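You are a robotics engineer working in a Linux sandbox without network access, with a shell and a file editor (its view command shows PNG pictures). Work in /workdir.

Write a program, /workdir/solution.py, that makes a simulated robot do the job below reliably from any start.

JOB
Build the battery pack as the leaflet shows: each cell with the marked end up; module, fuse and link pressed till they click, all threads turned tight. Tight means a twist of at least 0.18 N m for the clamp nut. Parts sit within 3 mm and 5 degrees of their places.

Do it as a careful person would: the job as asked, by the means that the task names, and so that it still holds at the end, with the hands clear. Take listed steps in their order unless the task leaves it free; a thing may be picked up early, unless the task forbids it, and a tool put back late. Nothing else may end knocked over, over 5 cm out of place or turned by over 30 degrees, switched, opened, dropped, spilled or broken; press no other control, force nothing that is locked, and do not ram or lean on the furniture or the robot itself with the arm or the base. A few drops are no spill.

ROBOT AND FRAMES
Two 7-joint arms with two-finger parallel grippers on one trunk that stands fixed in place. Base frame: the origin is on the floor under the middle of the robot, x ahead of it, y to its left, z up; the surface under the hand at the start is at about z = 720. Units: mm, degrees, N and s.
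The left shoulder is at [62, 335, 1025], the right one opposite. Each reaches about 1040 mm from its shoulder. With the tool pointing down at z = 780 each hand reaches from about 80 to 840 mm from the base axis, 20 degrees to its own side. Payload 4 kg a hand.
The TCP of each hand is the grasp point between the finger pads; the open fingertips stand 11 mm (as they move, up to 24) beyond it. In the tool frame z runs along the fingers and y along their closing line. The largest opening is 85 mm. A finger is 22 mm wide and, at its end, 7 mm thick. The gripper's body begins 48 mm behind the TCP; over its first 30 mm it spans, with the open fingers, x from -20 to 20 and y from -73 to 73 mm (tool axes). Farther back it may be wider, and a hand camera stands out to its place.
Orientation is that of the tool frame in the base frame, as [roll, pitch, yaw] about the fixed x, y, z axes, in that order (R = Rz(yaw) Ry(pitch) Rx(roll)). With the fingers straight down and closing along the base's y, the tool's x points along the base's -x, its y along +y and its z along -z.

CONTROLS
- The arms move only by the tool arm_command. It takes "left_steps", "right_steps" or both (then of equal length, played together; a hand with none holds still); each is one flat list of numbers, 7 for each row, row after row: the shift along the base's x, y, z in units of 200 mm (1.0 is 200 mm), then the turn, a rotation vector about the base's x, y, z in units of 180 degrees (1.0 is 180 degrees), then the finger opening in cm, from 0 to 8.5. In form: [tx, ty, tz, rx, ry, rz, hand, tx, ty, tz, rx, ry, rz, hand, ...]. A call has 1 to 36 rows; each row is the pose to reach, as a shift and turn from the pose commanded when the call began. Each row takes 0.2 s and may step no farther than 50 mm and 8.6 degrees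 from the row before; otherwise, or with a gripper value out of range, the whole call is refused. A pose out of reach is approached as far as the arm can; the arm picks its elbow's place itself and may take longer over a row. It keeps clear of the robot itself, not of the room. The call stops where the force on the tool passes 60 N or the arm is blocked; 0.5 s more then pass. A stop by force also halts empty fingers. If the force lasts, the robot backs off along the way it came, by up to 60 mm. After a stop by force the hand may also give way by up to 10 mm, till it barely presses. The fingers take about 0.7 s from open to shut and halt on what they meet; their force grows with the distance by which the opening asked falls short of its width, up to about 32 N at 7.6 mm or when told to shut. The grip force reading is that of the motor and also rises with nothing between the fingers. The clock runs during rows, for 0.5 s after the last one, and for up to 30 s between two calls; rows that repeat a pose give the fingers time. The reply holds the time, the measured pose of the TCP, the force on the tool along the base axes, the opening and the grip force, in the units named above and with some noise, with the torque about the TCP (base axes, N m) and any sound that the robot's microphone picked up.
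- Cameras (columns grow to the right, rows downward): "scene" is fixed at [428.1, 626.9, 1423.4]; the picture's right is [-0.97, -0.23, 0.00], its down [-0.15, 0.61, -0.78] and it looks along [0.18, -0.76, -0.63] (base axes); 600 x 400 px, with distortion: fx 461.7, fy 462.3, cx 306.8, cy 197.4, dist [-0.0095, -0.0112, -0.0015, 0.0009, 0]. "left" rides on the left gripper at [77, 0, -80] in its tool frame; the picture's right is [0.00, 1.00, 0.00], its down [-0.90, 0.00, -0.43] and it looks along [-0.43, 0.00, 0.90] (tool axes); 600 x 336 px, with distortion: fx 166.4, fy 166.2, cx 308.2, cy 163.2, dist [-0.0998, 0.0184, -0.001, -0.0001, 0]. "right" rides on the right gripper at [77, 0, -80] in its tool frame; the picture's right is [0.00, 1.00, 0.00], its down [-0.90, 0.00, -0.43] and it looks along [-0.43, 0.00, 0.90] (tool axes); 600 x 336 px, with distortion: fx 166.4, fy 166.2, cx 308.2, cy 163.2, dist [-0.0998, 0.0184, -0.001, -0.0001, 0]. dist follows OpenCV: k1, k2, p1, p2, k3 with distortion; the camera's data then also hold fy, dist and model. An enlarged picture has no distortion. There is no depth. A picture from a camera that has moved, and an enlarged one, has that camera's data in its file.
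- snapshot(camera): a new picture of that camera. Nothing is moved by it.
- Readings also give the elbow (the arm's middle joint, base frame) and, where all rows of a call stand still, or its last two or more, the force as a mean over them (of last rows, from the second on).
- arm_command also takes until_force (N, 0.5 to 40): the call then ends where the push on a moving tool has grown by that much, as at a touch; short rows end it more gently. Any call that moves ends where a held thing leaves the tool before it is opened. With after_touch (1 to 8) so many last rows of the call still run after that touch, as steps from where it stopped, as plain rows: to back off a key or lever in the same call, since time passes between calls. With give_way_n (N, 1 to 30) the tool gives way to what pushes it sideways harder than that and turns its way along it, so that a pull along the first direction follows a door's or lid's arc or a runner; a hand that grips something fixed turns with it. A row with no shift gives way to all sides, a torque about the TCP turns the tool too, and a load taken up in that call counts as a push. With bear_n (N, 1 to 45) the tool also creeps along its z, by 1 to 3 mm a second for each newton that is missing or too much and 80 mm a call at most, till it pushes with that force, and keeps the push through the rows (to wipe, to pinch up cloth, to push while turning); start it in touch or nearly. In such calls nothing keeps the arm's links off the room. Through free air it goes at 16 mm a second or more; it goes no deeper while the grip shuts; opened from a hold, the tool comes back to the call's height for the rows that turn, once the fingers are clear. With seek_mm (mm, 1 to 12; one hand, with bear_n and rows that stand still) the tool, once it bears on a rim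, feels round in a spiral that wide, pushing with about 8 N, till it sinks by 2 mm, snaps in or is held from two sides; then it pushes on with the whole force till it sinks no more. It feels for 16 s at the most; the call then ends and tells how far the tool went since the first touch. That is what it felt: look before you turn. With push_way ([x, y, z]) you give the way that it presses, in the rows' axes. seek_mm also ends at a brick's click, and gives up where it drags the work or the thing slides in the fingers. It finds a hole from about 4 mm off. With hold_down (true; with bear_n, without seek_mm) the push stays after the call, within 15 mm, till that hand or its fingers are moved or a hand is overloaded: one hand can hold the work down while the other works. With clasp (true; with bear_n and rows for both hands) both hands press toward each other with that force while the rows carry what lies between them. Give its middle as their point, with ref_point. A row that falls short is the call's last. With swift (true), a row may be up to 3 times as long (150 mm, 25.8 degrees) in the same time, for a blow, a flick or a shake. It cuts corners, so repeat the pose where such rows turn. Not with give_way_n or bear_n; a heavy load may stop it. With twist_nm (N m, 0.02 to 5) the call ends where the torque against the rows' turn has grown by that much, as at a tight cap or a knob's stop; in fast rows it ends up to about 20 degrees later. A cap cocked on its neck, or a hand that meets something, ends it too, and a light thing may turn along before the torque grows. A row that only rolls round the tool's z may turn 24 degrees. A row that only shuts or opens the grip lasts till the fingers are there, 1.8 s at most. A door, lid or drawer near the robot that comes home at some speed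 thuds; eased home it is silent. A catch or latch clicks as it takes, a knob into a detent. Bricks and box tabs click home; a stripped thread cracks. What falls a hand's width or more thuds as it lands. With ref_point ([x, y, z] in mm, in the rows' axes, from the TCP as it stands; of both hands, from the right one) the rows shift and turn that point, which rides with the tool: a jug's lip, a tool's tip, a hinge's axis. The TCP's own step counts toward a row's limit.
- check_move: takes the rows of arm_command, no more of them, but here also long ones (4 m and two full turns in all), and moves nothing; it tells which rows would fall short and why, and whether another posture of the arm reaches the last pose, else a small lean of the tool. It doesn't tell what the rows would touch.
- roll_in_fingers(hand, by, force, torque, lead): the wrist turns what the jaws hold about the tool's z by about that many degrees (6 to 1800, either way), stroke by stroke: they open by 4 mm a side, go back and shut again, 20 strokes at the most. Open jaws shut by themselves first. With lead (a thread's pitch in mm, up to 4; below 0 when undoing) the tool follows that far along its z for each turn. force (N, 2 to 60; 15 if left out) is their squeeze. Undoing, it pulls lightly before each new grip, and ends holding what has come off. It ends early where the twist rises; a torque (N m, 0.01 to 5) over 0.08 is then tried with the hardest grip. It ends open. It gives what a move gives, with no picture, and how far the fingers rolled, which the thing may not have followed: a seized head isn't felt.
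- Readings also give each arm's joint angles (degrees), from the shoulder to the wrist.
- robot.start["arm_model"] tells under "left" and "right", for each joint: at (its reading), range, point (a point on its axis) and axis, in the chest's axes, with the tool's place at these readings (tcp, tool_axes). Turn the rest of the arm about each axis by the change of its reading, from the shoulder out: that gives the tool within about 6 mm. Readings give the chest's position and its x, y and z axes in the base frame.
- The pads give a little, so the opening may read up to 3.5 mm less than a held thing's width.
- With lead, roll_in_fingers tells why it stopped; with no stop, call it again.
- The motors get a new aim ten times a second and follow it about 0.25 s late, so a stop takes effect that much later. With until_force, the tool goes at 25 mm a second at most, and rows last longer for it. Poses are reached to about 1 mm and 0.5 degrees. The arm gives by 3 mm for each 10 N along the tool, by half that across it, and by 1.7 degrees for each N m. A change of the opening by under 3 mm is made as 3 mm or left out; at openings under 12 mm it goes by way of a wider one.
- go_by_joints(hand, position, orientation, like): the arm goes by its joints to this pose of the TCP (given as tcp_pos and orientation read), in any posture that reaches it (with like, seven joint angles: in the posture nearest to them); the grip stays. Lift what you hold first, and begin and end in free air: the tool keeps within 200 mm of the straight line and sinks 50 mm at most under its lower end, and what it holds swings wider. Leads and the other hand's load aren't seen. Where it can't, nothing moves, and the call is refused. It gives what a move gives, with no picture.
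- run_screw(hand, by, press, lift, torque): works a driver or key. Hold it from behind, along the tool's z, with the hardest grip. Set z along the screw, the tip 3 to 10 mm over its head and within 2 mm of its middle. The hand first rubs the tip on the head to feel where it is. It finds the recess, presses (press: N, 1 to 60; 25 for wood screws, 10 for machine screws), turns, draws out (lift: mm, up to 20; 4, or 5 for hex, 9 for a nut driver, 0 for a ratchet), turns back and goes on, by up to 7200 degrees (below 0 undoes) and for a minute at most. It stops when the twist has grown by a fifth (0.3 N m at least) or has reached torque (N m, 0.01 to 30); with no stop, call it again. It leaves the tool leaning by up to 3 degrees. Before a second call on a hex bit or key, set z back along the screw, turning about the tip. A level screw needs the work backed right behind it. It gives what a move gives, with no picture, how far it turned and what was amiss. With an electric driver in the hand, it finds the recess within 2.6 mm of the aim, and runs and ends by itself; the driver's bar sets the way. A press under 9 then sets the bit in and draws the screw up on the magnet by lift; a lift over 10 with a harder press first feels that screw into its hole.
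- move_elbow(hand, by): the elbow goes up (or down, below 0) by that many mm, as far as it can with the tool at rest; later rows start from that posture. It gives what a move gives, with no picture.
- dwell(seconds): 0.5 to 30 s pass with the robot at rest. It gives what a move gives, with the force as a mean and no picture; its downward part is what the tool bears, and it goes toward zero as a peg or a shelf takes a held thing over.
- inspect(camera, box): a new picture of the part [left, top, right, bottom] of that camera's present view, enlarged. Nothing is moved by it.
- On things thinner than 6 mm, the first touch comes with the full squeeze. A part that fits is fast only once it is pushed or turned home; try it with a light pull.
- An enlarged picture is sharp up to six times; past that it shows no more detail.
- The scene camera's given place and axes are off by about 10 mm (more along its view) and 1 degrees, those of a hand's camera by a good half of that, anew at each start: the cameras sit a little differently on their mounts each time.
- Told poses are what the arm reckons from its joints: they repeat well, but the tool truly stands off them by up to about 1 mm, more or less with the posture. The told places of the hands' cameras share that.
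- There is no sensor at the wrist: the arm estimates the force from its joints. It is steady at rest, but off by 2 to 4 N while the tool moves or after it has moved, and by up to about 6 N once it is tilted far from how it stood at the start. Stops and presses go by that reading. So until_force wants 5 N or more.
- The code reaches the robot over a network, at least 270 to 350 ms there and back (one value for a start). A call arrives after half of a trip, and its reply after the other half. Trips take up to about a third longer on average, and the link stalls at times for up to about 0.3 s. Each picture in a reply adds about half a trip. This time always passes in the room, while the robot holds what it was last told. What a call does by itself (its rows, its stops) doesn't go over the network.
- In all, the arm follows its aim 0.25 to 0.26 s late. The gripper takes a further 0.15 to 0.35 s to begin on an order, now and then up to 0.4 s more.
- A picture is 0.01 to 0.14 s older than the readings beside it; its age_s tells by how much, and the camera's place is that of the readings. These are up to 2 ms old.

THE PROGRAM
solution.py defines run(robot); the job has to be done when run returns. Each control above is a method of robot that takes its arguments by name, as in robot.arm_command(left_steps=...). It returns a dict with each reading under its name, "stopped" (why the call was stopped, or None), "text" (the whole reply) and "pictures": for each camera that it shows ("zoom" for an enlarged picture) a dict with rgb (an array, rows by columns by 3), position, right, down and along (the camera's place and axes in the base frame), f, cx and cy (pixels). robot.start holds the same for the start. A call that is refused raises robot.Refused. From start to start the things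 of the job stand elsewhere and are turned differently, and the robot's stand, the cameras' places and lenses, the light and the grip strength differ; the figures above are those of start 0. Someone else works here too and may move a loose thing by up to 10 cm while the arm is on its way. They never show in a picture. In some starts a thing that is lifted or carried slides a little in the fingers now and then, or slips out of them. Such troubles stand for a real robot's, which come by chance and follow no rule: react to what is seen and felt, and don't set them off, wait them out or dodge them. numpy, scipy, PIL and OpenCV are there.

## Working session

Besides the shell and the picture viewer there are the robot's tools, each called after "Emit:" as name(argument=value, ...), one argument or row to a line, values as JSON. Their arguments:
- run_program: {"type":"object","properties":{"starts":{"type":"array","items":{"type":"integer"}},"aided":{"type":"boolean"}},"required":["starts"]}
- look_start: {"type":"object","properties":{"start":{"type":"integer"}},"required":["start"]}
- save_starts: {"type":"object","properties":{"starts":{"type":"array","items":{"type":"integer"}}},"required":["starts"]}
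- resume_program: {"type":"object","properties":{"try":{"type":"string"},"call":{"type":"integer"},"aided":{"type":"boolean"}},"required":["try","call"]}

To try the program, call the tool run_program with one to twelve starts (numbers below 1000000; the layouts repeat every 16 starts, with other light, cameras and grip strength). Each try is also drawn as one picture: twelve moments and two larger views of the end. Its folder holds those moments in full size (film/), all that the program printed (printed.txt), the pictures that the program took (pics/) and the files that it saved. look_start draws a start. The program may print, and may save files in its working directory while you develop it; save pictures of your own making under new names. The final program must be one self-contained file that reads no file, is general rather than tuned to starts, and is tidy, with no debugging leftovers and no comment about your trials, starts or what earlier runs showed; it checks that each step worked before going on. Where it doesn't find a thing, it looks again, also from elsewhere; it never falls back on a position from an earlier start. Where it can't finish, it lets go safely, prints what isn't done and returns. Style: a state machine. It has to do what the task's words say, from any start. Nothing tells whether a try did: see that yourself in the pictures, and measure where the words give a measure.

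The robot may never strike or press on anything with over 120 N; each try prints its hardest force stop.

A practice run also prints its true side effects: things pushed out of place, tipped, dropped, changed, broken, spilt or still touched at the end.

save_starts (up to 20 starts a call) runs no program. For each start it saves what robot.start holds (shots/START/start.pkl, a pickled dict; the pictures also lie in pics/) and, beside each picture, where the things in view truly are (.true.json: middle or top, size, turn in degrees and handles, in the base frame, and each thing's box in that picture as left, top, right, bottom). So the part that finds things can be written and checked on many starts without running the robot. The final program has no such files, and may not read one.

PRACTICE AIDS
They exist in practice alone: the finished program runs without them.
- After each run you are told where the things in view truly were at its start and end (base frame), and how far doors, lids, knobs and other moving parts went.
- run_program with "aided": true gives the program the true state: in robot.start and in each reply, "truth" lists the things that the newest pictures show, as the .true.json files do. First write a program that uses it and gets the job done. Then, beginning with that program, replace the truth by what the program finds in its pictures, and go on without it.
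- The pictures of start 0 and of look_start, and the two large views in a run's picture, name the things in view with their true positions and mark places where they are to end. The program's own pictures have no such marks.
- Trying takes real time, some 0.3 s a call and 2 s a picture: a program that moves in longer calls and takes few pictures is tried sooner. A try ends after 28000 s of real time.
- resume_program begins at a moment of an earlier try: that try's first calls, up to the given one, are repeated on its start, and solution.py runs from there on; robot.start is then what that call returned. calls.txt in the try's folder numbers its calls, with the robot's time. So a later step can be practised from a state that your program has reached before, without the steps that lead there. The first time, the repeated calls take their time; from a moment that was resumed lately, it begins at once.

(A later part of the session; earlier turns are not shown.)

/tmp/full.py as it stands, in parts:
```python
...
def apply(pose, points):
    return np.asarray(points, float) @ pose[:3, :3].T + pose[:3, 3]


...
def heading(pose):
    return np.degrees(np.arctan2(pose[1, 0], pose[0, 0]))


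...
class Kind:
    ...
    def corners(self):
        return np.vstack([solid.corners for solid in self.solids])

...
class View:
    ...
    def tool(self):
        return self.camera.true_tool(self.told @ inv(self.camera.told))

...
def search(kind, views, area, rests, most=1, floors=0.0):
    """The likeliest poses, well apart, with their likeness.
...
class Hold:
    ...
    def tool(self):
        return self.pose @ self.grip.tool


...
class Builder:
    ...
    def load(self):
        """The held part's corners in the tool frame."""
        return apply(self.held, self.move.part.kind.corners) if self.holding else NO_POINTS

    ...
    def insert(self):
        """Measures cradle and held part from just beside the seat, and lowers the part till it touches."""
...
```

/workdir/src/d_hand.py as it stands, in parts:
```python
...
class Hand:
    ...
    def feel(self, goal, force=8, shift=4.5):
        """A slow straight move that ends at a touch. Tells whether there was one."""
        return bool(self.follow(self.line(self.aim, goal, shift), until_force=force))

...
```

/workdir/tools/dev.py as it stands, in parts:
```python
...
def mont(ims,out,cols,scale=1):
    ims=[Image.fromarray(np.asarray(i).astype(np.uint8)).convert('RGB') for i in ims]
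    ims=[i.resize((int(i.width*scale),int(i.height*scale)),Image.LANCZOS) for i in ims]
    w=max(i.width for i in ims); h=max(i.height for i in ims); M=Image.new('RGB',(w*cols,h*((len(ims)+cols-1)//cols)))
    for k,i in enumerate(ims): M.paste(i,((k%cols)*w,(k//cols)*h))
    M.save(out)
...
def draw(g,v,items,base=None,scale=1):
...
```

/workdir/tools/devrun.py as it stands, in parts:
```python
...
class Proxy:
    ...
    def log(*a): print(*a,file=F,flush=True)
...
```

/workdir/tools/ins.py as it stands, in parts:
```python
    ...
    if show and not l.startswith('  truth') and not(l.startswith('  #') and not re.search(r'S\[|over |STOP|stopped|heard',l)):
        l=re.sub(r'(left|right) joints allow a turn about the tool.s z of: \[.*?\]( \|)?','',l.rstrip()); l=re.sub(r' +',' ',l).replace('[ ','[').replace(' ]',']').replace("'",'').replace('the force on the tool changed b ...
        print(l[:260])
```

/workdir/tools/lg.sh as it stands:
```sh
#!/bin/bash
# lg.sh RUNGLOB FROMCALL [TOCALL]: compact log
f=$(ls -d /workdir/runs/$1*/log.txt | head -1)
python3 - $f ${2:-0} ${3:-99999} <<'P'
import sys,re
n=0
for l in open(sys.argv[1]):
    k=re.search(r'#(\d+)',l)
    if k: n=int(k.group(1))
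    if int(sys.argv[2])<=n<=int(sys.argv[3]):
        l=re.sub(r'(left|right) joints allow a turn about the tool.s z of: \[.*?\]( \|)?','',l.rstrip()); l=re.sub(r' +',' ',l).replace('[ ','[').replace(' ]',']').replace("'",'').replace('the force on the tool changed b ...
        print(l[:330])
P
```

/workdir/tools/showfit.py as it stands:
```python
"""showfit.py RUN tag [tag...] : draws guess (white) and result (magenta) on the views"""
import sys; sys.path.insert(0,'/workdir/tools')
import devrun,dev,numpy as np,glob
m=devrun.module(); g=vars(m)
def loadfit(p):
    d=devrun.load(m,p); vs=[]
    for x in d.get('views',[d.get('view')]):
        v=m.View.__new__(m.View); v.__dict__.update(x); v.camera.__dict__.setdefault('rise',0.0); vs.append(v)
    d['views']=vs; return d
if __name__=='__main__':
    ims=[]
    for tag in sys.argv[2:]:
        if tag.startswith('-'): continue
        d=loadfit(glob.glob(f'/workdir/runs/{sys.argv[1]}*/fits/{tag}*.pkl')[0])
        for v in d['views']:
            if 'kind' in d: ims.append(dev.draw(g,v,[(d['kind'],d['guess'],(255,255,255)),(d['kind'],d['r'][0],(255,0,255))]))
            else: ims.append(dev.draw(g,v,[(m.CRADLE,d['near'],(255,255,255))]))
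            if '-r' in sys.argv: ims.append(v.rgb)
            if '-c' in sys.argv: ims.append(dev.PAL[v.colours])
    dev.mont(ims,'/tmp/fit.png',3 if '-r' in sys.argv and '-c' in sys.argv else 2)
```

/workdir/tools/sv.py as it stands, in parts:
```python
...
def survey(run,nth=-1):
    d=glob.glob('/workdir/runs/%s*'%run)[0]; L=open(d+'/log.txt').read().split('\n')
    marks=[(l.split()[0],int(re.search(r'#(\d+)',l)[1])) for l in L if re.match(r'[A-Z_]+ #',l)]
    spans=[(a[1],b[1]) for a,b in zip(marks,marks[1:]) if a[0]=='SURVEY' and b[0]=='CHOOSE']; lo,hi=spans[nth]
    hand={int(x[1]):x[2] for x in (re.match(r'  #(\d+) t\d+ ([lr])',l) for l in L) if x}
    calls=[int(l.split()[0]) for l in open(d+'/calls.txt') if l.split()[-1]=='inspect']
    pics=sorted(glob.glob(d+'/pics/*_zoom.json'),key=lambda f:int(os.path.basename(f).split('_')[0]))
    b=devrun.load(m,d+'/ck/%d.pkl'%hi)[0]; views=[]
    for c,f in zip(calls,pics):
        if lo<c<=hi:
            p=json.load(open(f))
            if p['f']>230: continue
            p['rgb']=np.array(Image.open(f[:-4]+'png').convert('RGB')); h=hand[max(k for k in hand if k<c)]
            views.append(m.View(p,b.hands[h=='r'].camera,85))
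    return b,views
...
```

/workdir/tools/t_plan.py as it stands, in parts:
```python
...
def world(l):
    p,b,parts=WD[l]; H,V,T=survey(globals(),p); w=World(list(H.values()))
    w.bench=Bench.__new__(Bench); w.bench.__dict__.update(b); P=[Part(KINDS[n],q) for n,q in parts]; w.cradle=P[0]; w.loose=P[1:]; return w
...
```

```bash
cd /workdir && tools/lg.sh 054_start553 425 586 | grep -E 'rock|seek|uf8|roll_in|^[A-Z]|tq|check_hold|stands_at|hold_down' | grep -v 'truth \[' | cut -c1-250 | head -70
```

```text
INSERT #426 t805
 fit 430_o25 check_hold contact strip step [-1.22 0. -0.74 -0.01 0.03 0.01] [0.07] err [2.24 1.61 7.96] tilt 0.2/3
 fit 430_o26 check_hold contact strip step [6.44 -0.01 -0.43 0.01 -0.21 -0.02] [0.34] err [-4.23 2.14 3.86] tilt 0.3/3
 fit 430_o27 check_hold contact strip step [5.67 -0.01 0.3 0.01 -3.91 -0.02] [0.42] err [-3.44 2.08 3.6] tilt 3.9/3
 #434 t815 l {uf8} p[706.4 -18.3 840.5] w15.9 F[0 0 0] e[0.3 0.4 -1.1] S[0.3 0.5 11.7]0.2deg,y0.1
 #435 t818 l {uf8} p[706.7 -18.4 837.] w15.9 F[0 0 2] e[0.6 0.3 10.1] S[0.5 0.4 8.1]0.2deg,y0.0 STOP8: TOUCH
WORK_IN #435 t818
 #436 t823 l {rock: 8} p[706.8 -18.4 836.6] w15.9 F[-1 0 8] e[1.8 -0.3 -0.4] S[0.7 0.2 7.7]0.2deg,y0.1
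 #437 t840 l {bear_n: 9, seek_mm: 4} p[702.9 -18.9 835.9] w15.9 F[-4 -9 10] e[-2.1 -0.8 4.3] S[-3.1 -1.1 7.1]1.1deg,y-1.5 the left tool went since the first touch: [-3.7, -0.3, -0.6]
 #438 t844 l {rock: 8} p[704.1 -16.6 835.7] w15.9 F[-1 -8 9] e[2.2 1.7 5.9] S[0.6 1.5 6.9]1.3deg,y-1.5
PRINT Setback in work_in: the contact strip stopped 6.8 mm over its seat
RECOVER #439 t846
INSERT #442 t850
 fit 446_o28 check_hold contact strip step [-1.3 -0. -0.8 -0.01 0.03 0.02] [0.15] err [3.63 0.32 8.61] tilt 0.4/3
 fit 446_o29 check_hold contact strip step [2.24 0.01 9.53 -0.03 0.08 0.05] [0.71] err [5.7 0.22 -2.12] tilt 0.4/3
 fit 446_o30 check_hold contact strip step [8.01 -0. -0.48 -0.03 2.84 0.04] [0.68] err [-4.08 0.86 3.69] tilt 3.1/3
 #450 t859 l {uf8} p[703.7 -4.2 850.4] w15.9 F[0 0 1] e[-0. -0.3 -0.5] S[0.1 -0.4 12.4]0.2deg,y-0.1
 #451 t861 l {uf8} p[704.6 -4.3 841.] w15.9 F[1 0 6] e[0.9 -0.4 4.9] S[1.3 -0.1 3.]0.7deg,y0.0
WORK_IN #451 t861
 #452 t866 l {rock: 8} p[703.8 -4.7 840.5] w15.9 F[-1 -2 6] e[1.1 -1.4 4.4] S[0.6 -0.7 2.6]0.7deg,y-0.0
RELEASE #453 t867
 fit 456_o31 stands_at contact strip step [-0.39 0.34 -0.42 0.02 -0. -0.39] [0.86] err [4.82 0.53 -2.84] tilt 1.0/3
CHOOSE #456 t872
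EXAMINE #456 t872
CHOOSE #464 t888
EXAMINE #464 t888
CHOOSE #470 t902
FETCH #470 t902 nut>right nut [615.51 -182.47 729.7] r+0/-164:0.0 r+0/-124:0.3
 #475 t911 r {uf8} p[615.1 -182.7 746.5] w34.5 F[0 0 0] e[-0.3 0.3 -0.7]
INSERT #477 t915
 fit 481_o32 check_hold nut step [-0.58 0.01 0.11 -0. 0. -0.] [0.81] err [1.43 0.89 -0.24] tilt 0.2/0
 fit 481_o33 check_hold nut step [-1.52 0. 1.36 -0. 0. 0.] [0.81] err [0.89 0.12 -1.48] tilt 0.2/0
 fit 481_o34 check_hold nut step [-1.52 0. 1.31 -0. -0.46 -0.] [0.79] err [0.88 0.1 -1.43] tilt 0.5/0
 #485 t927 r {uf8} p[703.9 -109.6 839.3] w26.1 F[-1 1 1] e[0.1 0. -0.3] S[0. 0. 5.4]0.1deg,y0.1
 #486 t929 r {uf8} p[703.9 -110.1 835.4] w25.5 F[-3 -2 5] e[0.1 -0.5 3.5] S[0.1 -0.5 1.5]0.1deg,y0.1
WORK_IN #486 t929
SCREW_ON #488 t932
 #489 t994 r roll_in_fingers{by: 1548.0, force: 20, torque: 0.06, lead: 1.0} p[704.2 -110.3 832.7] w38.7 F[-1 1 -1] fingers rolled: 850.0 | strokes: 5
 tq [-0.12, -0.2, 0.09] [(cradle, [695, -2, 765], -96.0), (clamp, [714, -4, 793], 0), (strip, [711, -5, 811], 3), (nut, [704, -111, 813], 0)]
 #491 t1061 r roll_in_fingers{by: 698.0, force: 20, torque: 0.06, lead: 1.0} p[701.9 -111.7 830.8] w38.4 F[-1 1 0] fingers rolled: 698.0 | strokes: 5
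 tq [-0.04, -0.36, 0.03] [(cradle, [694, -2, 765], -96.0), (clamp, [713, -4, 793], 0), (strip, [710, -5, 811], 3), (nut, [702, -111, 811], 0)]
RELEASE #492 t1061
 fit 495_o35 stands_at nut step [0.31 1.47 0.6 -0.01 -0.09 0.08] [0.93] err [0.32 0.73 0.36] tilt 0.3/0
CHOOSE #495 t1065
EXAMINE #495 t1065
CHOOSE #502 t1084
EXAMINE #502 t1084
CHOOSE #508 t1098
EXAMINE #508 t1098
CHOOSE #514 t1111
DRAW_CRADLE #514 t1111 cradle>[672.29 8.68] [692.29 -1.32 731.29] r+15/-5:0.1 r+15/-5:0.0
 #521 t1126 r {uf8} p[663.3 -9.6 759.] w45.3 F[0 1 2] e[0.2 0.1 -0.2]
CHOOSE #528 t1137
FETCH #528 t1137 nut>[568.62 37.] [545.91 -282.47 729.7] r+15/105:0.0 r+15/-15:0.0
 #534 t1153 r {uf8} p[545.4 -287.1 749.6] w34.5 F[0 2 0] e[-0.2 -0.5 0.4]
SET_DOWN #536 t1157
 fit 540_o36 check_hold nut step [-0.73 0. -0.07 0. -0. -0.] [0.88] err [0.35 0.81 -0.] tilt 0.0/0
CHOOSE #544 t1176
FETCH #544 t1176 nut>left nut [568.62 37. 729.7] l+0/150:0.0 l+0/128:0.3
 #551 t1192 l {uf8} p[569.8 37.6 747.4] w33.6 F[2 -1 2] e[-0.2 0.6 -0.2]
INSERT #553 t1196
 fit 557_o37 check_hold nut step [-1.87 -0.01 0.01 0. 0. -0.] [0.9] err [0.82 -1.26 -0.11] tilt 0.1/0
 #561 t1208 l {uf8} p[706. 110.2 841.5] w26.1 F[1 -2 4] e[0.3 0.1 0.5] S[0.3 0.1 6.3]0.2deg,y0.3
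 #562 t1210 l {uf8} p[706.5 110.1 840.9] w26.1 F[2 -2 4] e[0.8 0. 7.6] S[0.8 0.1 5.7]0.2deg,y0.3 STOP6: TOUCH
WORK_IN #562 t1210
 #563 t1214 l {rock: 8} p[705.1 110.6 838.7] w25.5 F[2 -1 6] e[0.5 0.1 -2.2] S[-0.6 0.5 3.5]0.2deg,y0.2
SCREW_ON #564 t1215
 #565 t1238 l roll_in_fingers{by: 1548.0, force: 20, torque: 0.06, lead: 1.0} p[705.5 110.5 839.] w38.4 F[1 0 0] fingers rolled: 31.0 | strokes: 3 | stopped: the twist at the wrist rose to the torque asked for
 tq [0.01, 0.1, 0.17] [(cradle, [674, 7, 765], -97.0), (clamp, [694, 5, 793], 0), (strip, [693, 5, 811], 3), (nut, [682, -102, 811], 0), (nut, [708, 110, 821], 3)]
RELEASE #566 t1238
```

```bash
cd /workdir && for a in "548 811 845" "555 729 762" "546 726 740"; do set -- $a; echo == $1; tools/lg.sh 054_start$1 $2 $3 | grep -E 'rock|seek|uf8|bear_n|label|PRINT' | sed -E 's/ e\[[^]]*\]//; s/STOP.*//' | cut -c1-190; done; sed -n 1,60p src/f_world.py
```

```text
== 548
 #814 t1883 l {uf8} p[628. -71.8 776.9] w22.1 F[-1 -3 2] S[-0.4 -0.1 11.9]0.1deg,y-0.2
 #815 t1886 l {uf8} p[629.1 -72.5 772.1] w22.1 F[-2 -2 2] S[0.8 -0.7 7.2]0.1deg,y-0.0 
 #816 t1891 l {rock: 8} p[628.8 -72.5 771.9] w22.1 F[0 -2 7] S[0.6 -0.7 7.2]0.7deg,y0.0
 #817 t1898 l {bear_n: 9, seek_mm: 2.5} p[628.7 -68. 764.2] w22.1 F[0 -3 2] S[0.1 3.7 -0.7]0.2deg,y-0.2 the left tool went since the first touch: [-0.1, 4.2, -7.6] | 
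 #818 t1899 l {bear_n: 9} p[628.9 -68.1 764.] w22.1 F[-3 -1 9] S[0.3 0.6 -0.8]0.5deg,y-0.0
 #820 t1903 l {bear_n: 12} p[628.6 -68. 763.7] w22.1 F[0 -2 12] S[0.1 0.7 -0.9]1.1deg,y-0.0
 #821 t1907 l {bear_n: 18} p[628.3 -68.1 763.7] w22.1 F[1 -3 19] S[-0.3 0.6 -1.]0.7deg,y0.0
PRINT Setback in press: the link has not clearly gone into its socket
 label (7, array([-0.41, -1.84, 0.38, -0.19]))
 #835 t1926 l {uf8} p[628.2 -70.2 777.1] w22.1 F[-1 0 1] S[0.3 0.1 12.2]0.1deg,y-0.2
 #836 t1928 l {uf8} p[628.4 -70.3 772.] w22.1 F[0 -2 2] S[0.6 0.1 7.3]0.4deg,y-0.0 
 #837 t1933 l {rock: 8} p[628.3 -70.9 771.8] w22.1 F[-2 -2 7] S[0.6 -0.4 7.1]0.5deg,y0.1
 #838 t1942 l {bear_n: 9, seek_mm: 2.5} p[628.6 -67.2 764.2] w22.1 F[-1 -3 2] S[0.6 3.1 -0.7]0.2deg,y-0.5 the left tool went since the first touch: [0.1, 3.7, -7.6] | 
 #839 t1944 l {bear_n: 9} p[628.5 -67.3 764.] w22.1 F[-4 -1 8] S[0. 0.4 -0.8]0.1deg,y-0.4
 #841 t1948 l {bear_n: 12} p[628.3 -67.1 763.7] w22.1 F[-1 -3 13] S[-0.1 0.6 -0.9]0.8deg,y-0.3
 #842 t1951 l {bear_n: 18} p[627.9 -67. 763.5] w22.1 F[-2 -2 20] S[-0.5 0.7 -1.1]0.6deg,y-0.3
PRINT Setback in press: the link has not clearly gone into its socket
== 555
 #732 t1826 l {uf8} p[592.1 -163.1 777.2] w22.0 F[1 0 0] S[0.1 -0.2 12.3]0.1deg,y0.0
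 #733 t1829 l {uf8} p[592.6 -163.3 772.7] w22.0 F[0 0 2] S[0.7 -0.3 7.9]0.3deg,y0.1 
 #734 t1834 l {rock: 8} p[592.4 -163.3 772.7] w22.0 F[-1 0 7] S[0.5 -0.4 7.9]0.6deg,y0.2
 #735 t1840 l {bear_n: 9, seek_mm: 2.5} p[591.4 -159.2 765.2] w22.0 F[0 -1 1] S[-0.7 3.5 0.2]0.5deg,y-0.2 the left tool went since the first touch: [-0.7, 4.3, -7.6] | 
 #736 t1842 l {bear_n: 9} p[591.4 -159.6 764.9] w22.0 F[-4 2 10] S[-0.1 0.2 0.]0.7deg,y0.0
 #738 t1846 l {bear_n: 12} p[590.8 -159.4 764.4] w22.0 F[1 0 13] S[-0.6 0.4 -0.2]1.0deg,y-0.1
 #739 t1849 l {bear_n: 18} p[590.7 -159.4 764.4] w22.0 F[2 -1 19] S[-0.7 0.4 -0.3]0.8deg,y-0.0
PRINT Setback in press: the link has not clearly gone into its socket
 label (14, array([0.61, -2.64, 0.04, -0.07]))
 #753 t1869 l {uf8} p[592.2 -163. 777.8] w22.0 F[0 0 1] S[0.2 -0.4 12.8]0.1deg,y0.1
 #754 t1872 l {uf8} p[592.4 -163.4 772.8] w22.0 F[0 0 0] S[0.4 -0.8 7.9]0.2deg,y0.1 
 #755 t1876 l {rock: 8} p[592.1 -164.1 772.5] w22.0 F[2 0 9] S[0.2 -1.6 7.7]0.6deg,y0.0
 #756 t1883 l {bear_n: 9, seek_mm: 2.5} p[592. -159.1 765.3] w22.0 F[-2 -2 1] S[-0.2 3.3 0.1]0.8deg,y-0.0 the left tool went since the first touch: [0.1, 5.1, -7.3] | 
 #757 t1884 l {bear_n: 9} p[591.9 -159.6 764.9] w22.0 F[-4 0 8] S[-0.1 0.1 -0.1]0.6deg,y-0.0
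 #759 t1889 l {bear_n: 12} p[591.4 -159.3 764.7] w22.0 F[-1 -1 13] S[-0.5 0.4 -0.]0.9deg,y0.0
 #760 t1892 l {bear_n: 18} p[591.7 -159.3 763.5] w22.0 F[0 -2 18] S[-0.2 0.4 -1.3]0.5deg,y0.0 heard: snap
== 546
 #729 t1800 l {uf8} p[625.4 -79.4 772.5] w22.0 F[-1 1 -1] S[-0. 0.3 11.6]0.3deg,y0.1
 #730 t1802 l {uf8} p[626.1 -80.2 770.5] w22.0 F[-3 0 0] S[0.8 -0.7 9.8]0.4deg,y-0.2 
 #731 t1806 l {rock: 8} p[625.4 -80.1 770.2] w22.0 F[-3 -2 9] S[0.1 -0.6 9.5]0.7deg,y-0.1
 #732 t1811 l {bear_n: 9, seek_mm: 2.5} p[628. -77.4 762.8] w22.0 F[-2 -3 1] S[2.5 2.1 1.8]0.5deg,y-0.3 the left tool went since the first touch: [2.6, 2.7, -7.4] | 
 #733 t1813 l {bear_n: 9} p[627.9 -77.4 762.7] w22.0 F[-4 -1 8] S[0.4 0.3 1.7]0.4deg,y-0.2
 #735 t1817 l {bear_n: 12} p[627.6 -77.4 762.4] w22.0 F[1 -3 11] S[0.2 0.3 1.9]1.0deg,y-0.3
 #736 t1820 l {bear_n: 18} p[627.6 -77.4 762.4] w22.0 F[1 -3 18] S[0.2 0.3 1.8]0.8deg,y-0.3
PRINT Setback in press: the link has not clearly gone into its socket


# ---------------------------------------------------------------- what is known, and what to move next

SURE = 0.85     # a part found with this score is no ghost


class World:
    def __init__(self, hands):
        self.hands, self.seats, self.loose = hands, leaflet(), []
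        self.bench = self.cradle = None
        self.ghosts = []        # parts that were not there on a closer look

    def pose_of(self, seat):
        return shifted(self.cradle.pose @ seat.pose, -UP * seat.run_down)

    def nut_of(self, hand):
        return next(seat for seat in self.seats if seat.side == hand.side)

    def built(self):
        return [self.cradle] + [Part(seat.kind, self.pose_of(seat)) for seat in self.seats if seat.filled]

    def obstacles(self, *without):
        parts = [part for part in self.built() + self.loose if part not in without]
        return np.vstack([self.bench.boards, self.bench.wood] + [part.points for part in parts])

    def take_stock(self, views, thorough):
        """Finds the fixed things and as many loose parts of each kind as there are empty seats.

        A thorough search also covers the table round the mat and all the ways in which a fallen part may lie.
        """
        self.bench, self.loose, found = Bench(views, self.cradle), [], {}
        wanted = Counter(seat.kind for seat in self.seats if not seat.filled)
        for kind, count in wanted.items():
            rests = [(height, kind.turns(pitch)) for pitch, height in kind.rests]
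            area = self.bench.search_area(kind, thorough)
            found[kind] = self.ranked(find_loose(kind, views, area, rests, self.built(), count + 4))
        sure = [part for kind in wanted for score, part in found[kind][:wanted[kind]] if score > SURE]
        for kind, count in wanted.items():
            if thorough and sum(part.kind is kind for part in sure) < count:
                area = self.bench.search_area(kind, thorough)
                fallen = find_loose(kind, views, area, kind.falls, self.built() + sure, count + 3)
                found[kind] = self.ranked(found[kind] + fallen)
            self.loose += [part for _, part in found[kind][:count]]
        self.bench.make_room(self.loose)

    def ranked(self, found):
        """Scores and parts that lie well apart, the likeliest first; a part is less likely where a ghost was."""
        found, kept = [(score - 0.4 * self.doubts(part), part) for score, part in found], []
        for score, part in sorted(found, key=lambda pair: -pair[0]):
            if all(norm(part.pose[:3, 3] - other.pose[:3, 3]) > 17 for _, other in kept):
                kept.append((score, part))
        return kept

    def doubts(self, part):
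        return sum(ghost.kind is part.kind and norm(ghost.pose[:2, 3] - part.pose[:2, 3]) < 12 for ghost in self.ghosts)

    def lying_on(self, part):
        """The loose parts that would be lifted with this one."""
        def over(other):
```

```bash
cd /workdir && cat > tools/pf.py <<'E'
"""pf.py 'RUNGLOB' kind : one line per push-fit insertion"""
import sys,re,glob
for f in sorted(glob.glob(f'/workdir/runs/{sys.argv[1]}/log.txt')):
    cur=None; out=None
    for l in list(open(f))+['INSERT']:
        k=re.match(r'FETCH #\d+ t\d+ (.*?)>(.*?) \[.*\] (\S+) (\S+)$',l.strip())
        if k: cur=(k[2],k[4].split(':')[0])
        if l.startswith(('INSERT','RELEASE','RECOVER')) and out: print(' '.join(out)); out=None
        if l.startswith('INSERT #') and cur and cur[0]==sys.argv[2]: out=[f.split('/')[3].replace('start',''),l.split()[1],cur[1]]
        if out is None: continue
        S=re.search(r'S\[(.*?)\]',l); s=S and '[%s]'%re.sub(' +',' ',S[1].strip())
        e=re.search(r'check_hold.*err \[(.*?)\]',l)
        if e and not any(o.startswith('T') for o in out): out=[o for o in out if not o.startswith('err')]+['err'+str([round(float(x),1) for x in e[1].split()]).replace(',','')]
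        if 'until_force' in l and 'changed by' in l and s: out.append('T'+s)
        if 'seek_mm' in l and s: out.append('SEEK'+s)
        if 'snap' in l or 'click' in l: out.append('snap'+(s or ''))
E
python3 tools/pf.py '0[45][4-9]_*' link | cut -c1-150
```

```text
048_464 #715 l-55/-3 err[0.9 -2.4 -0.2]
048_466 #607 l-55/0 err[4.5 0.5 -0.5] T[0.3 -0.7 9.4] SEEK[-1.7 1.8 1.7] snap[-0.9 -0.2 0.3]
048_467 #724 l-55/-5 err[-0.3 0.9 -0.7] T[0.7 0.5 8.8] SEEK[2.1 0.4 1.]
048_468 #723 l-55/-1 err[0.6 0.7 0.2] T[0.4 -0.7 9.] SEEK[-1.1 1. 1.4]
048_470 #719 r-45/0 err[-1.7 -0.9 -0.7] T[0. 0.3 8.] SEEK[-2.7 -1.4 0.5] snap[-0.8 -0.3 -0.5]
048_471 #606 r-55/-5 err[-0.8 -0.8 -0.8] T[-0.2 0.3 1.7] snap[-0.3 0.2 0.4]
048_477 #617 r-55/0 err[0.9 0.5 -0.8] T[0.2 -0.1 9.3] snap[-0.2 0.5 1.1]
048_478 #696 l-55/0 err[2.0 -1.2 -0.2] T[0.4 -0.6 9.2] SEEK[-1. 2.1 1.3] snap[-0.7 -0.3 -0.3]
048_479 #724 r-55/-11 err[-0.9 -1.0 -0.1] snap[1. -0.8 -0.5]
054_546 #721 l+45/179 err[1.7 -1.3 -1.6] T[0.8 -0.7 9.8] SEEK[2.5 2.1 1.8]
054_546 #742 l+45/179 err[1.6 -1.4 -1.6] T[-0.5 -0.1 7.9] SEEK[5.6 3.9 2.6]
054_546 #861 l-55/-1 err[-0.1 -0.7 -0.5]
054_548 #806 l+45/177 err[0.6 -1.3 -1.7] T[0.8 -0.7 7.2] SEEK[0.1 3.7 -0.7]
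054_548 #827 l+45/177 err[-0.1 -1.1 -2.0] T[0.6 0.1 7.3] SEEK[0.6 3.1 -0.7]
054_548 #946 l-55/-3 err[-0.1 -0.3 -0.4]
054_549 #902 l+45/178 err[0.4 -1.5 -3.3] T[0.5 -0.1 5.3]
054_551 #616 l+45/177 err[3.3 -0.0 -1.8]
054_551 #721 l+45/177 err[3.5 0.2 -1.2] T[0.5 -0.6 10.7] SEEK[3.6 -0.1 2.9] snap[0.3 -0.8 2.]
054_555 #724 l+45/178 err[0.5 -1.3 -0.2] T[0.7 -0.3 7.9] SEEK[-0.7 3.5 0.2]
054_555 #745 l+45/178 err[1.0 -1.7 -1.1] T[0.4 -0.8 7.9] SEEK[-0.2 3.3 0.1] snap[-0.2 0.4 -1.3]
054_557 #618 r+45/-179 err[-0.3 0.1 -1.3]
054_559 #618 l+45/178 err[1.1 0.9 -1.4] T[0.4 -0.1 7.4] SEEK[1.6 -1.8 0.1] snap[-0.3 -0.6 -1.8]
054_746 #933 l+45/176 err[-0.6 -0.0 -0.8] snap[0.4 0.7 -0.2]
054_762 #785 r+45/179 err[-1.1 0.7 -0.3] T[0.4 0.4 9.3] snap[0.2 -0.1 0.7]
```

```bash
cd /workdir && cat > /tmp/s2.py <<'E'
import sys; sys.path.insert(0,'/workdir/tools')
from showfit import *
import os
ims=[]
for run,tags in [('054_start548',[('810_o47',806),('831_o49',827)]),('054_start555',[('728_o37',724),('749_o39',745)])]:
    cks=sorted(int(x[:-4]) for x in os.listdir(f'/workdir/runs/{run}/ck'))
    for tag,c in tags:
        d=loadfit(f'/workdir/runs/{run}/fits/{tag}.pkl'); v=d['views'][0]
        b,_=devrun.load(m,f'/workdir/runs/{run}/ck/{c}.pkl'); near=b.world.cradle.pose
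        nxt=[k for k in cks if k>c][0]; b2,nm=devrun.load(m,f'/workdir/runs/{run}/ck/{nxt}.pkl')
        print(run,c,'before',m.apply(near,(-25,-75,0)),m.heading(near),'after',nm,m.apply(b2.world.cradle.pose,(-25,-75,0)),m.heading(b2.world.cradle.pose),'offset',v.camera.offset[:3,3],'tool',v.tool[:3,3],'held',b2.held[:3,3])
        ims+= [dev.draw(g,v,[(d['kind'],d['r'][0],(255,0,255)),(m.CRADLE,near,(255,255,255))])]
dev.mont(ims,'/tmp/fit.png',2)
E
python3 /tmp/s2.py; grep -E 'label|tq' runs/054_start548/log.txt | tail -7 | cut -c1-330 | sed -E 's/\(.clamp.*(\(.fuse)/\1/'
```

```text
054_start548 806 before [648.98 -71.38 731.93] -2.8440234004817304 after press [649.45 -68.45 732.44] -2.852927462779875 offset [ 0.11 -1.34 -0.79] tool [ 628.41 -113.11  863.04] held [ 7.39 -0.   22.61]
054_start548 827 before [649.45 -68.45 732.44] -2.852927462779875 after press [649.42 -67.62 732.36] -3.038046434740862 offset [ 0.11 -1.34 -0.79] tool [ 627.56 -110.03  863.64] held [ 7.53 -0.   22.68]
054_start555 724 before [ 612.17 -161.19  731.87] -1.8715419844643486 after press [ 612.31 -159.18  731.96] -1.75209612637038 offset [-0.76 -1.39 -0.63] tool [ 551.84 -123.47  864.14] held [ 8.08  0.01 22.66]
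054_start555 745 before [ 612.31 -159.18  731.96] -1.75209612637038 after press [ 612.82 -159.06  732.04] -1.8165608260535733 offset [-0.76 -1.39 -0.63] tool [ 551.26 -121.01  863.24] held [ 8.12  0.01 22.66]
  label (16, array([ 0.67, -0.98, -0.03,  0.  ]))
  label (7, array([ 0.22, -0.11,  0.47, -0.01]))
  label (7, array([-0.41, -1.84,  0.38, -0.19]))
  label (16, array([-0.74, -2.25, -0.65, -0.22]))
  label (12, array([ 0.34,  0.2 ,  0.56, -0.02]))
  label (8, array([-0.86,  0.48,  0.1 , -0.06]))
    tq [0.1, 0.16, 0.07] [('cradle', [680, 4, 765], -93.0), ('fuse', [652, -7, 749], 0), ('link', [648, -69, 750], 2)]
```

View /tmp/fit.png

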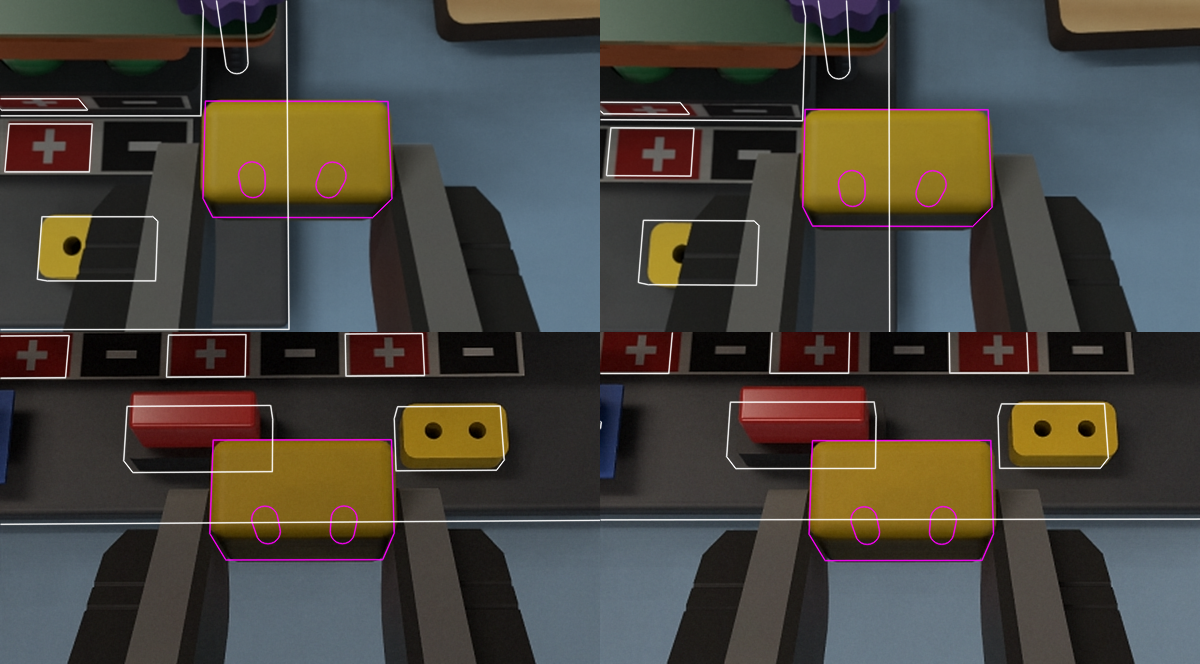

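```bash
cd /workdir && cat > tools/holds.py <<'E'
"""first check_hold fits of all runs: HOLDS(kindname) -> list of (run,tag,fit dict)"""
import sys,re,glob,os; sys.path.insert(0,'/workdir/tools')
from showfit import *
def HOLDS(name,runs='0[345]*'):
    out=[]
    for f in sorted(glob.glob(f'/workdir/runs/{runs}/log.txt')):
        last=None; st=''
        for l in open(f):
            if re.match('[A-Z_]+ #',l): st=l.split()[0]
            k=re.match(r'  fit ((\d+)_o\d+) check_hold (.*?) step',l)
            if k and k[3]==name and k[2]!=last:
                last=k[2]; p=os.path.dirname(f)+'/fits/'+k[1]+'.pkl'
                if os.path.exists(p):
                    try: d=loadfit(p)
                    except Exception as e: continue
                    if d['truth']: d['state']=st; d['run']=f.split('/')[3].replace('start',''); d['tag']=k[1]; out.append(d)
    return out
def err(d,pose):
    k=d['kind']; return m.apply(pose,(k.corners.min(0)+k.corners.max(0))/2)-d['truth']['centre']
E
cat > /tmp/s3.py <<'E'
import sys; sys.path.insert(0,'/workdir/tools')
from holds import *
for n in ['cell','clamp','contact strip','nut','guard module','fuse','link']:
    H=HOLDS(n,'0[45]*'); sh=np.array([d['r'][1] for d in H]); e=np.array([np.linalg.norm(err(d,d['r'][0])) for d in H])
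    print(n,len(H),'share pct',np.percentile(sh,[2,5,10,25,50]).round(2),'err>3.5:',[(d['run'],d['tag'],d['state'][:3],round(s,2),round(x,1)) for d,s,x in zip(H,sh,e) if x>4.2][:9], 'low but fine:',int(((sh<0.45)&(e<3)).sum()))
E
python3 /tmp/s3.py 2>&1 | sed 's/np.float64//g' | cut -c1-700
```

```text
cell 576 share pct [0.41 0.47 0.51 0.57 0.63] err>3.5: [('041_432', '234_o13', 'HAN', (0.57), (4.4)), ('041_432', '273_o17', 'HAN', (0.71), (4.4)), ('041_436', '187_o9', 'INS', (0.56), (5.6)), ('041_436', '228_o13', 'HAN', (0.68), (4.5)), ('041_437', '227_o13', 'HAN', (0.51), (4.5)), ('041_439', '233_o15', 'HAN', (0.65), (5.0)), ('041_440', '185_o1', 'INS', (0.35), (4.9)), ('041_444', '123_o3', 'INS', (0.68), (4.5)), ('041_445', '102_o1', 'INS', (0.68), (4.3))] low but fine: 15
clamp 59 share pct [0.48 0.55 0.64 0.7  0.78] err>3.5: [('041_445', '449_o25', 'INS', (0.93), (4.5)), ('041_445', '465_o26', 'INS', (0.93), (4.9)), ('041_447', '340_o22', 'INS', (0.79), (4.8)), ('041_447', '356_o23', 'INS', (0.06), (5.3)), ('041_447', '368_o25', 'INS', (0.77), (6.1)), ('048_472', '320_o23', 'INS', (0.94), (45.2)), ('054_556', '313_o21', 'INS', (0.71), (5.1))] low but fine: 0
contact strip 76 share pct [0.16 0.37 0.46 0.64 0.79] err>3.5: [('041_447', '319_o21', 'SET', (0.73), (4.5)), ('042_451', '415_o23', 'INS', (0.82), (6.4)), ('048_479', '324_o21', 'SET', (0.78), (5.3)), ('048_479', '332_o24', 'SET', (0.71), (4.8)), ('054_553', '430_o25', 'INS', (0.07), (8.4)), ('054_553', '446_o28', 'INS', (0.15), (9.3))] low but fine: 5
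nut 152 share pct [0.41 0.59 0.66 0.77 0.85] err>3.5: [('041_438', '479_o30', 'INS', (0.36), (5.3)), ('041_439', '471_o32', 'INS', (0.65), (5.0)), ('048_472', '458_o31', 'INS', (0.41), (4.3))] low but fine: 1
guard module 93 share pct [0.66 0.72 0.87 0.94 0.97] err>3.5: [('048_465', '637_o39', 'INS', (0.93), (5.1))] low but fine: 1
fuse 116 share pct [0.16 0.47 0.65 0.83 0.97] err>3.5: [('051_485', '605_o37', 'SET', (0.0), (4.4)), ('051_491', '793_o37', 'SET', (0.53), (5.0)), ('051_491', '809_o42', 'SET', (0.47), (9.8)), ('054_544', '670_o37', 'PRE', (0.92), (9.5)), ('054_544', '890_o46', 'PRE', (0.94), (9.5)), ('054_544', '1102_o55', 'PRE', (0.92), (8.5)), ('054_556', '572_o39', 'INS', (0.0), (4.7)), ('054_556', '585_o41', 'PRE', (0.92), (6.1)), ('054_556', '593_o42', 'INS', (0.76), (5.2))] low but fine: 2
link 109 share pct [0.07 0.49 0.65 0.84 0.91] err>3.5: [('042_462', '625_o48', 'PRE', (0.78), (5.1)), ('054_549', '917_o52', 'PRE', (0.92), (4.7))] low but fine: 0
```

```bash
cd /workdir && sed -n 1,100p src/a_base.py | grep -E "^def |^[A-Z_, ]+ =" ; grep -n "FUSE\|LINK" src/e_plan.py src/f_world.py src/c_zbench.py | cut -c1-190
```

```text
TABLE = 720.0
UP = np.array([0.0, 0.0, 1.0])
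NO_POINTS = np.zeros((0, 3))
def frame(x=0.0, y=0.0, z=0.0, roll=0.0, pitch=0.0, yaw=0.0):
def pointing(point, yaw=0.0, lean=0.0):
def apply(pose, points):
def shifted(pose, shift):
def stepped(pose, step):
def step_between(start, end):
def unit(vectors):
def dot(a, b):
def angle(a, b):
def angle_about(axis, a, b):
def heading(pose):
def spaced(low, high, gap):
def grid(*axes):
def sample(items, most):
def excess(value, start, span):
src/e_plan.py:5:PUSH_FITS = (MODULE, FUSE, LINK)
src/e_plan.py:36:                    Seat("fuse", FUSE, frame(-25, -12, 22), 11.2, 8),
src/e_plan.py:37:                    Seat("link", LINK, frame(-25, -75, 22.2), 10, 6)]
src/e_plan.py:76:    FUSE: grips(29, (1.5, 0, -2.6), 7, [0, 180], (0, -20, 20, -35, 35, -45, 45, -55, 55, -62, 62), side=LYING),
src/e_plan.py:77:    LINK: grips(22, (1.5, 0, -4), 10, [0, 180], (0, -20, 20, -35, 35, -45, 45, -55, 55, -62, 62), side=LYING),
src/c_zbench.py:83:            if part.kind is LINK:
```

```bash
cd /workdir && cat src/e_plan.py
```

```text
# ---------------------------------------------------------------- where the parts go and how they can be held

PUSH_FITS = (MODULE, FUSE, LINK)


@dataclass(eq=False)
class Seat:
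    name: str
    kind: Kind
    pose: np.ndarray        # in the cradle's frame
    rim: float              # the part first meets the pack this far above its seat
    mouth: float            # and has found its way in below this height
    side: int = 0           # of the hand that has to fill it, if it matters
    filled: bool = False
    fast: bool = False      # whether its part has been pressed home or turned tight
    run_down: float = 0.0   # how far its nut has been screwed on
    felt_home: int = 0      # how often a press found it at its depth but brought no click

    @property
    def done(self):
        return self.filled and (self.fast or self.kind in (CELL, CLAMP, STRIP))


def leaflet():
    """The seats in the leaflet's order; those of the nuts are where their threads begin."""
    cells = [Seat(f"cell {8 - slot} ({'plus' if slot % 2 else 'minus'} up)", CELL,
                  frame(ROW_X, SLOT_Y[slot], 32.3, pitch=0 if slot % 2 else 180), 24, 18)
             for slot in (7, 5, 3, 1, 6, 4, 2, 0)]
    return cells + [Seat("clamp", CLAMP, frame(ROW_X, 0, 68.2), 13.3, 3),
                    Seat("contact strip", STRIP, frame(ROW_X, 0, 70.3), 10.3, 3),
                    Seat("right nut", NUT, frame(ROW_X, POSTS[0], 85.7), 3.2, 2.3, side=-1),
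                    Seat("left nut", NUT, frame(ROW_X, POSTS[1], 85.7), 3.2, 2.3, side=1),
                    Seat("guard module", MODULE, frame(-25, 60, 9.5), 7.2, 6.1),
                    Seat("fuse", FUSE, frame(-25, -12, 22), 11.2, 8),
                    Seat("link", LINK, frame(-25, -75, 22.2), 10, 6)]


@dataclass(eq=False)
class Grip:
    tool: np.ndarray        # in the part's frame
    width: float
    cost: float
    lean: float


def grips(width, lowest, depth, yaws, leans, cost=0.0, side=np.eye(4)):
    """Grips from above whose pads reach down to the lowest point and overlap the part by the depth."""
    pad = grid(spaced(-11, 11, 1), [0], tip_length(width) - spaced(0, 37, 1))
    found = []
    for yaw, lean in itertools.product(yaws, leans):
        points = apply(pointing((0, 0, 0), yaw, lean), pad)
        floor = points[:, 2].min()
        middle = points[points[:, 2] < floor + depth].mean(axis=0)
        tool = pointing(np.subtract(lowest, [middle[0], middle[1], floor]), yaw, lean)
        found.append(Grip(side @ tool, width, cost + (lean / 60) ** 2, lean))
    return found


SPOT = Kind("spot to press on", [], period=0)
LEANS = (0, -15, 15, -30, 30, -45, 45)
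LYING = frame(pitch=-90)
GRIPS = {
    CELL: [grip for end in (frame(), frame(pitch=180)) for grip in (
        grips(18.4, (0, 0, 8.5), 24, [0], LEANS, side=end) + grips(18.4, (0, 0, 16.5), 16, [0], LEANS, 0.8, end)
        + grips(18.4, (19, 0, -6.5), 16, [0, 180], (0, -25, 25), 2, end @ LYING))]
    + [grip for y in (0, -6, 6)
       for grip in grips(65, (0, y, -6.5), 16, [90, 270], (0, -20, 20), 3 + abs(y) / 12, LYING)],
    CLAMP: [grip for y in (0, -25, 25, -50, 50, -75, 75)
            for grip in grips(26.5, (0, y, -10.5), 10.5, [90], LEANS, (y / 55) ** 2)],
    STRIP: grips(15, (0, 0, 2), 10, [0], LEANS) + grips(20, (0, 0, 2), 10, [90], LEANS, 0.3),
    NUT: grips(25, (0, 0, -6), 11, [0], LEANS),
    MODULE: [grip for x in (0, -4, 4, -8, 8) for grip in grips(24, (x, -6, 2.5), 6.5, [0, 180], LEANS, (x / 4.5) ** 2)]
    + grips(17, (0, -6, 2.5), 6.5, [90, 270], LEANS, 0.3) + grips(46, (0, 0, -6.5), 6.5, [0, 180], LEANS, 3),
    FUSE: grips(29, (1.5, 0, -2.6), 7, [0, 180], (0, -20, 20, -35, 35, -45, 45, -55, 55, -62, 62), side=LYING),
    LINK: grips(22, (1.5, 0, -4), 10, [0, 180], (0, -20, 20, -35, 35, -45, 45, -55, 55, -62, 62), side=LYING),
    CRADLE: grips(36, (-25, -12, 2.5), 10, [0], (0, 15, 30, 45)),
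    SPOT: grips(0, (0, 0, 0), 1, [0], (0, -15, 15, -30, 30)),
}

TOO_COSTLY = 7.0
PICK_STROKE, RELEASE_STROKE = 9.0, 6.0
HOVER = 60.0
SIGHT = np.array([-0.6, 0.0, 0.8])      # from a hand's camera to what it holds, in the tool frame


@dataclass
class Hold:
    """A hand holding a part that stands at a pose."""
    hand: Hand
    grip: Grip
    pose: np.ndarray
    cost: float

    @property
    def tool(self):
        return self.pose @ self.grip.tool


@dataclass
class Move:
    """A part's way from where it lies to a seat, or else to a free spot on the mat."""
    part: Part
    pick: Hold
    place: Hold
    cost: float
    seat: Seat = None
    within: np.ndarray = None   # the part's pose in that seat, in the cradle's frame
    meeting: tuple = None       # the holds of the giving and the taking hand in a handover
    dragged: bool = False       # whether shut fingertips draw the part over the mat
    retreat: bool = False       # whether it only empties the hand after a setback


def cheapest(options):
    return min((option for option in options if option), key=lambda option: option.cost, default=None)


class Planner:
    """Chooses hands and grips for one kind of part among the given obstacles."""

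    def __init__(self, hands, kind, obstacles):
        self.hands, self.kind, self.obstacles = hands, kind, obstacles

    def crowding(self, tool, width, stroke):
        """A penalty for the little room that the gripper has here and on its way down."""
        boxes = gripper_boxes(width + stroke, stroke)
        corners = apply(tool, box_corners(boxes))
        if corners[:, 2].min() < TABLE + 1:
            return np.inf
        low, high = corners.min(axis=0) - 6, corners.max(axis=0) + 6
        near = self.obstacles[np.all((self.obstacles > low) & (self.obstacles < high), axis=1)]
        near, room = apply(inv(tool), near), 6.0
        for lift in (0, 12, 28, 55):
            points = near - lift * tool[2, :3]
            points = points[np.all(np.abs(points - (25, 0, -140)) < (85, 82, 175), axis=1)]
            room = min(room, box_distance(boxes, points))
            if room < 0.8:
                return np.inf
        return excess(-room, -6, 3.3)

    def hold(self, hand, grip, poses, stroke, lift=HOVER):
        """The easiest of these poses at which the hand can have the part in this grip, or None."""
        tools = poses @ grip.tool
        upward = tools.copy()
        upward[:, 2, 3] += lift
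        costs = (np.maximum(hand.strain(tools), hand.strain(upward)) + hand.misgivings(tools)
                 + excess(angle(tools[:, :3, 2], -UP), 58, 4) + (tools[:, 2, 1] / 0.45) ** 2)
        best = Hold(hand, grip, None, TOO_COSTLY)
        for which in np.argsort(costs):
            if costs[which] < best.cost - 0.05:
                cost = costs[which] + self.crowding(tools[which], grip.width, stroke)
                best = min(best, Hold(hand, grip, poses[which], cost), key=lambda hold: hold.cost)
        return best if best.pose is not None else None

    def holds(self, pose, stroke, like=None, lift=HOVER):
        """The ways to hold the part at a pose, the easiest first; like limits them to some hands and grips."""
        every = itertools.product(self.hands, GRIPS[self.kind])
        pairs = every if like is None else [(hold.hand, hold.grip) for hold in like]
        found = [self.hold(hand, grip, pose @ self.kind.spins, stroke, lift) for hand, grip in pairs]
        return sorted(filter(None, found), key=lambda hold: hold.cost + hold.grip.cost)

    def places(self, pose, side, like=None):
        """The ways to hold the part in its seat; a nut has to be turned by the upright tool of its side.

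        A slide along the camera's line of sight does not show, so over a socket that line had best be upright.
        """
        if self.kind is NUT:
            holds = self.holds(pose, PICK_STROKE, like, lift=14)
            return [hold for hold in holds if hold.grip.lean == 0 and hold.hand.side == side]
        holds = self.holds(pose, RELEASE_STROKE, like)
        for hold in holds if self.kind in PUSH_FITS else []:
            hold.cost += 1.2 * norm(hold.tool[:2, :3] @ SIGHT) ** 4
        return sorted(holds, key=lambda hold: hold.cost + hold.grip.cost)

    @staticmethod
    def direct(part, picks, places):
        return cheapest(Move(part, pick, place, pick.cost + place.cost + pick.grip.cost)
                        for pick in picks for place in places if pick.hand is place.hand and pick.grip is place.grip)

    def handed_over(self, part, picks, places):
        """One hand picks a cell up and the other takes it by the free end."""
        pairs = [Move(part, pick, place, 3 + pick.cost + pick.grip.cost + place.cost + place.grip.cost)
                 for pick in picks for place in places
                 if pick.hand is not place.hand and pick.grip.tool[2, 3] * place.grip.tool[2, 3] < -1]
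        for move in sorted(pairs, key=lambda move: move.cost)[:12]:
            move.meeting = meet(move.pick, move.place)
            if move.meeting:
                return move
        return None

    def free_poses(self, bench, pitch, height, most=10):
        """Poses on the mat with room all round, within easy reach."""
        poses = [frame(*spot, TABLE + height, pitch=pitch, yaw=yaw)
                 for spot in bench.area(15, -25, -70, -25, -25) for yaw in ((0, -25, 25) if self.kind.long else [0])]
        spine = grid([0], spaced(-112, 112, 8) if self.kind.long else [0], [0])
        tree = cKDTree(np.vstack([self.obstacles, bench.covered])[:, :2])
        room = np.array([tree.query(apply(pose, spine)[:, :2])[0].min() for pose in poses])
        inside = [np.all(np.abs(apply(inv(bench.pose) @ pose, spine)[:, :2]) < bench.half - 10) for pose in poses]
        merit = np.minimum(room, 55) - 0.05 * np.array([norm(pose[:2, 3] - (560, 0)) for pose in poses])
        chosen = []
        for which in np.argsort(-merit):
            apart = all(norm(poses[which][:2, 3] - other[:2, 3]) > 50 for other in chosen)
            if inside[which] and room[which] > 24 and apart:
                chosen.append(poses[which])
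        yaws = [0] if self.kind.long or not (self.kind.period or pitch % 180) else range(0, 360, 30)
        return [stepped(pose, [0, 0, 0, 0, 0, yaw]) for pose in chosen[:most] for yaw in yaws]

    def staged(self, part, picks, stages, places=None):
        """Puts the part down at that stage from which it gets to its seat most easily."""
        moves = []
        for stage in stages:
            onward = self.direct(part, self.holds(stage, PICK_STROKE, places[:6]), places) if places else None
            move = (onward or not places) and self.direct(part, picks, self.holds(stage, PICK_STROKE, picks[:6]))
            if move:
                move.cost += 2 + (onward.cost if onward else 0)
                moves.append(move)
        return cheapest(moves)


def meet(pick, place):
    """Where in the air two hands can both hold a cell, or None."""
    giver_above = np.sign(pick.grip.tool[2, 3]) * pick.hand.side
    found = []
    for x, tilt, yaw in itertools.product((540, 580), (-30, -15, 0, 15, 30), (-20, 0, 20)):
        poses = frame(x, 0, 930, roll=tilt - 90 * giver_above, yaw=yaw) @ CELL.spins
        pair = []
        for hold in (pick, place):
            tools = poses @ hold.grip.tool
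            lowest = (tools @ np.c_[box_corners(gripper_boxes(30)), np.ones(128)].T)[:, 2].min(axis=1)
            costs = hold.hand.strain(tools) + excess(-lowest, -860, 10) + excess(tools[:, 2, 2], -0.3, 0.4)
            pair.append(Hold(hold.hand, hold.grip, poses[np.argmin(costs)], costs.min()))
        found.append(pair)
    boxes, skin = gripper_boxes(20 + PICK_STROKE, PICK_STROKE), gripper_points(20 + PICK_STROKE)
    for giver, taker in sorted(found, key=lambda pair: pair[0].cost + pair[1].cost):
        if giver.cost + taker.cost < 3 and box_distance(boxes, apply(inv(giver.tool) @ taker.tool, skin)) > 6:
            return giver, taker
    return None
```

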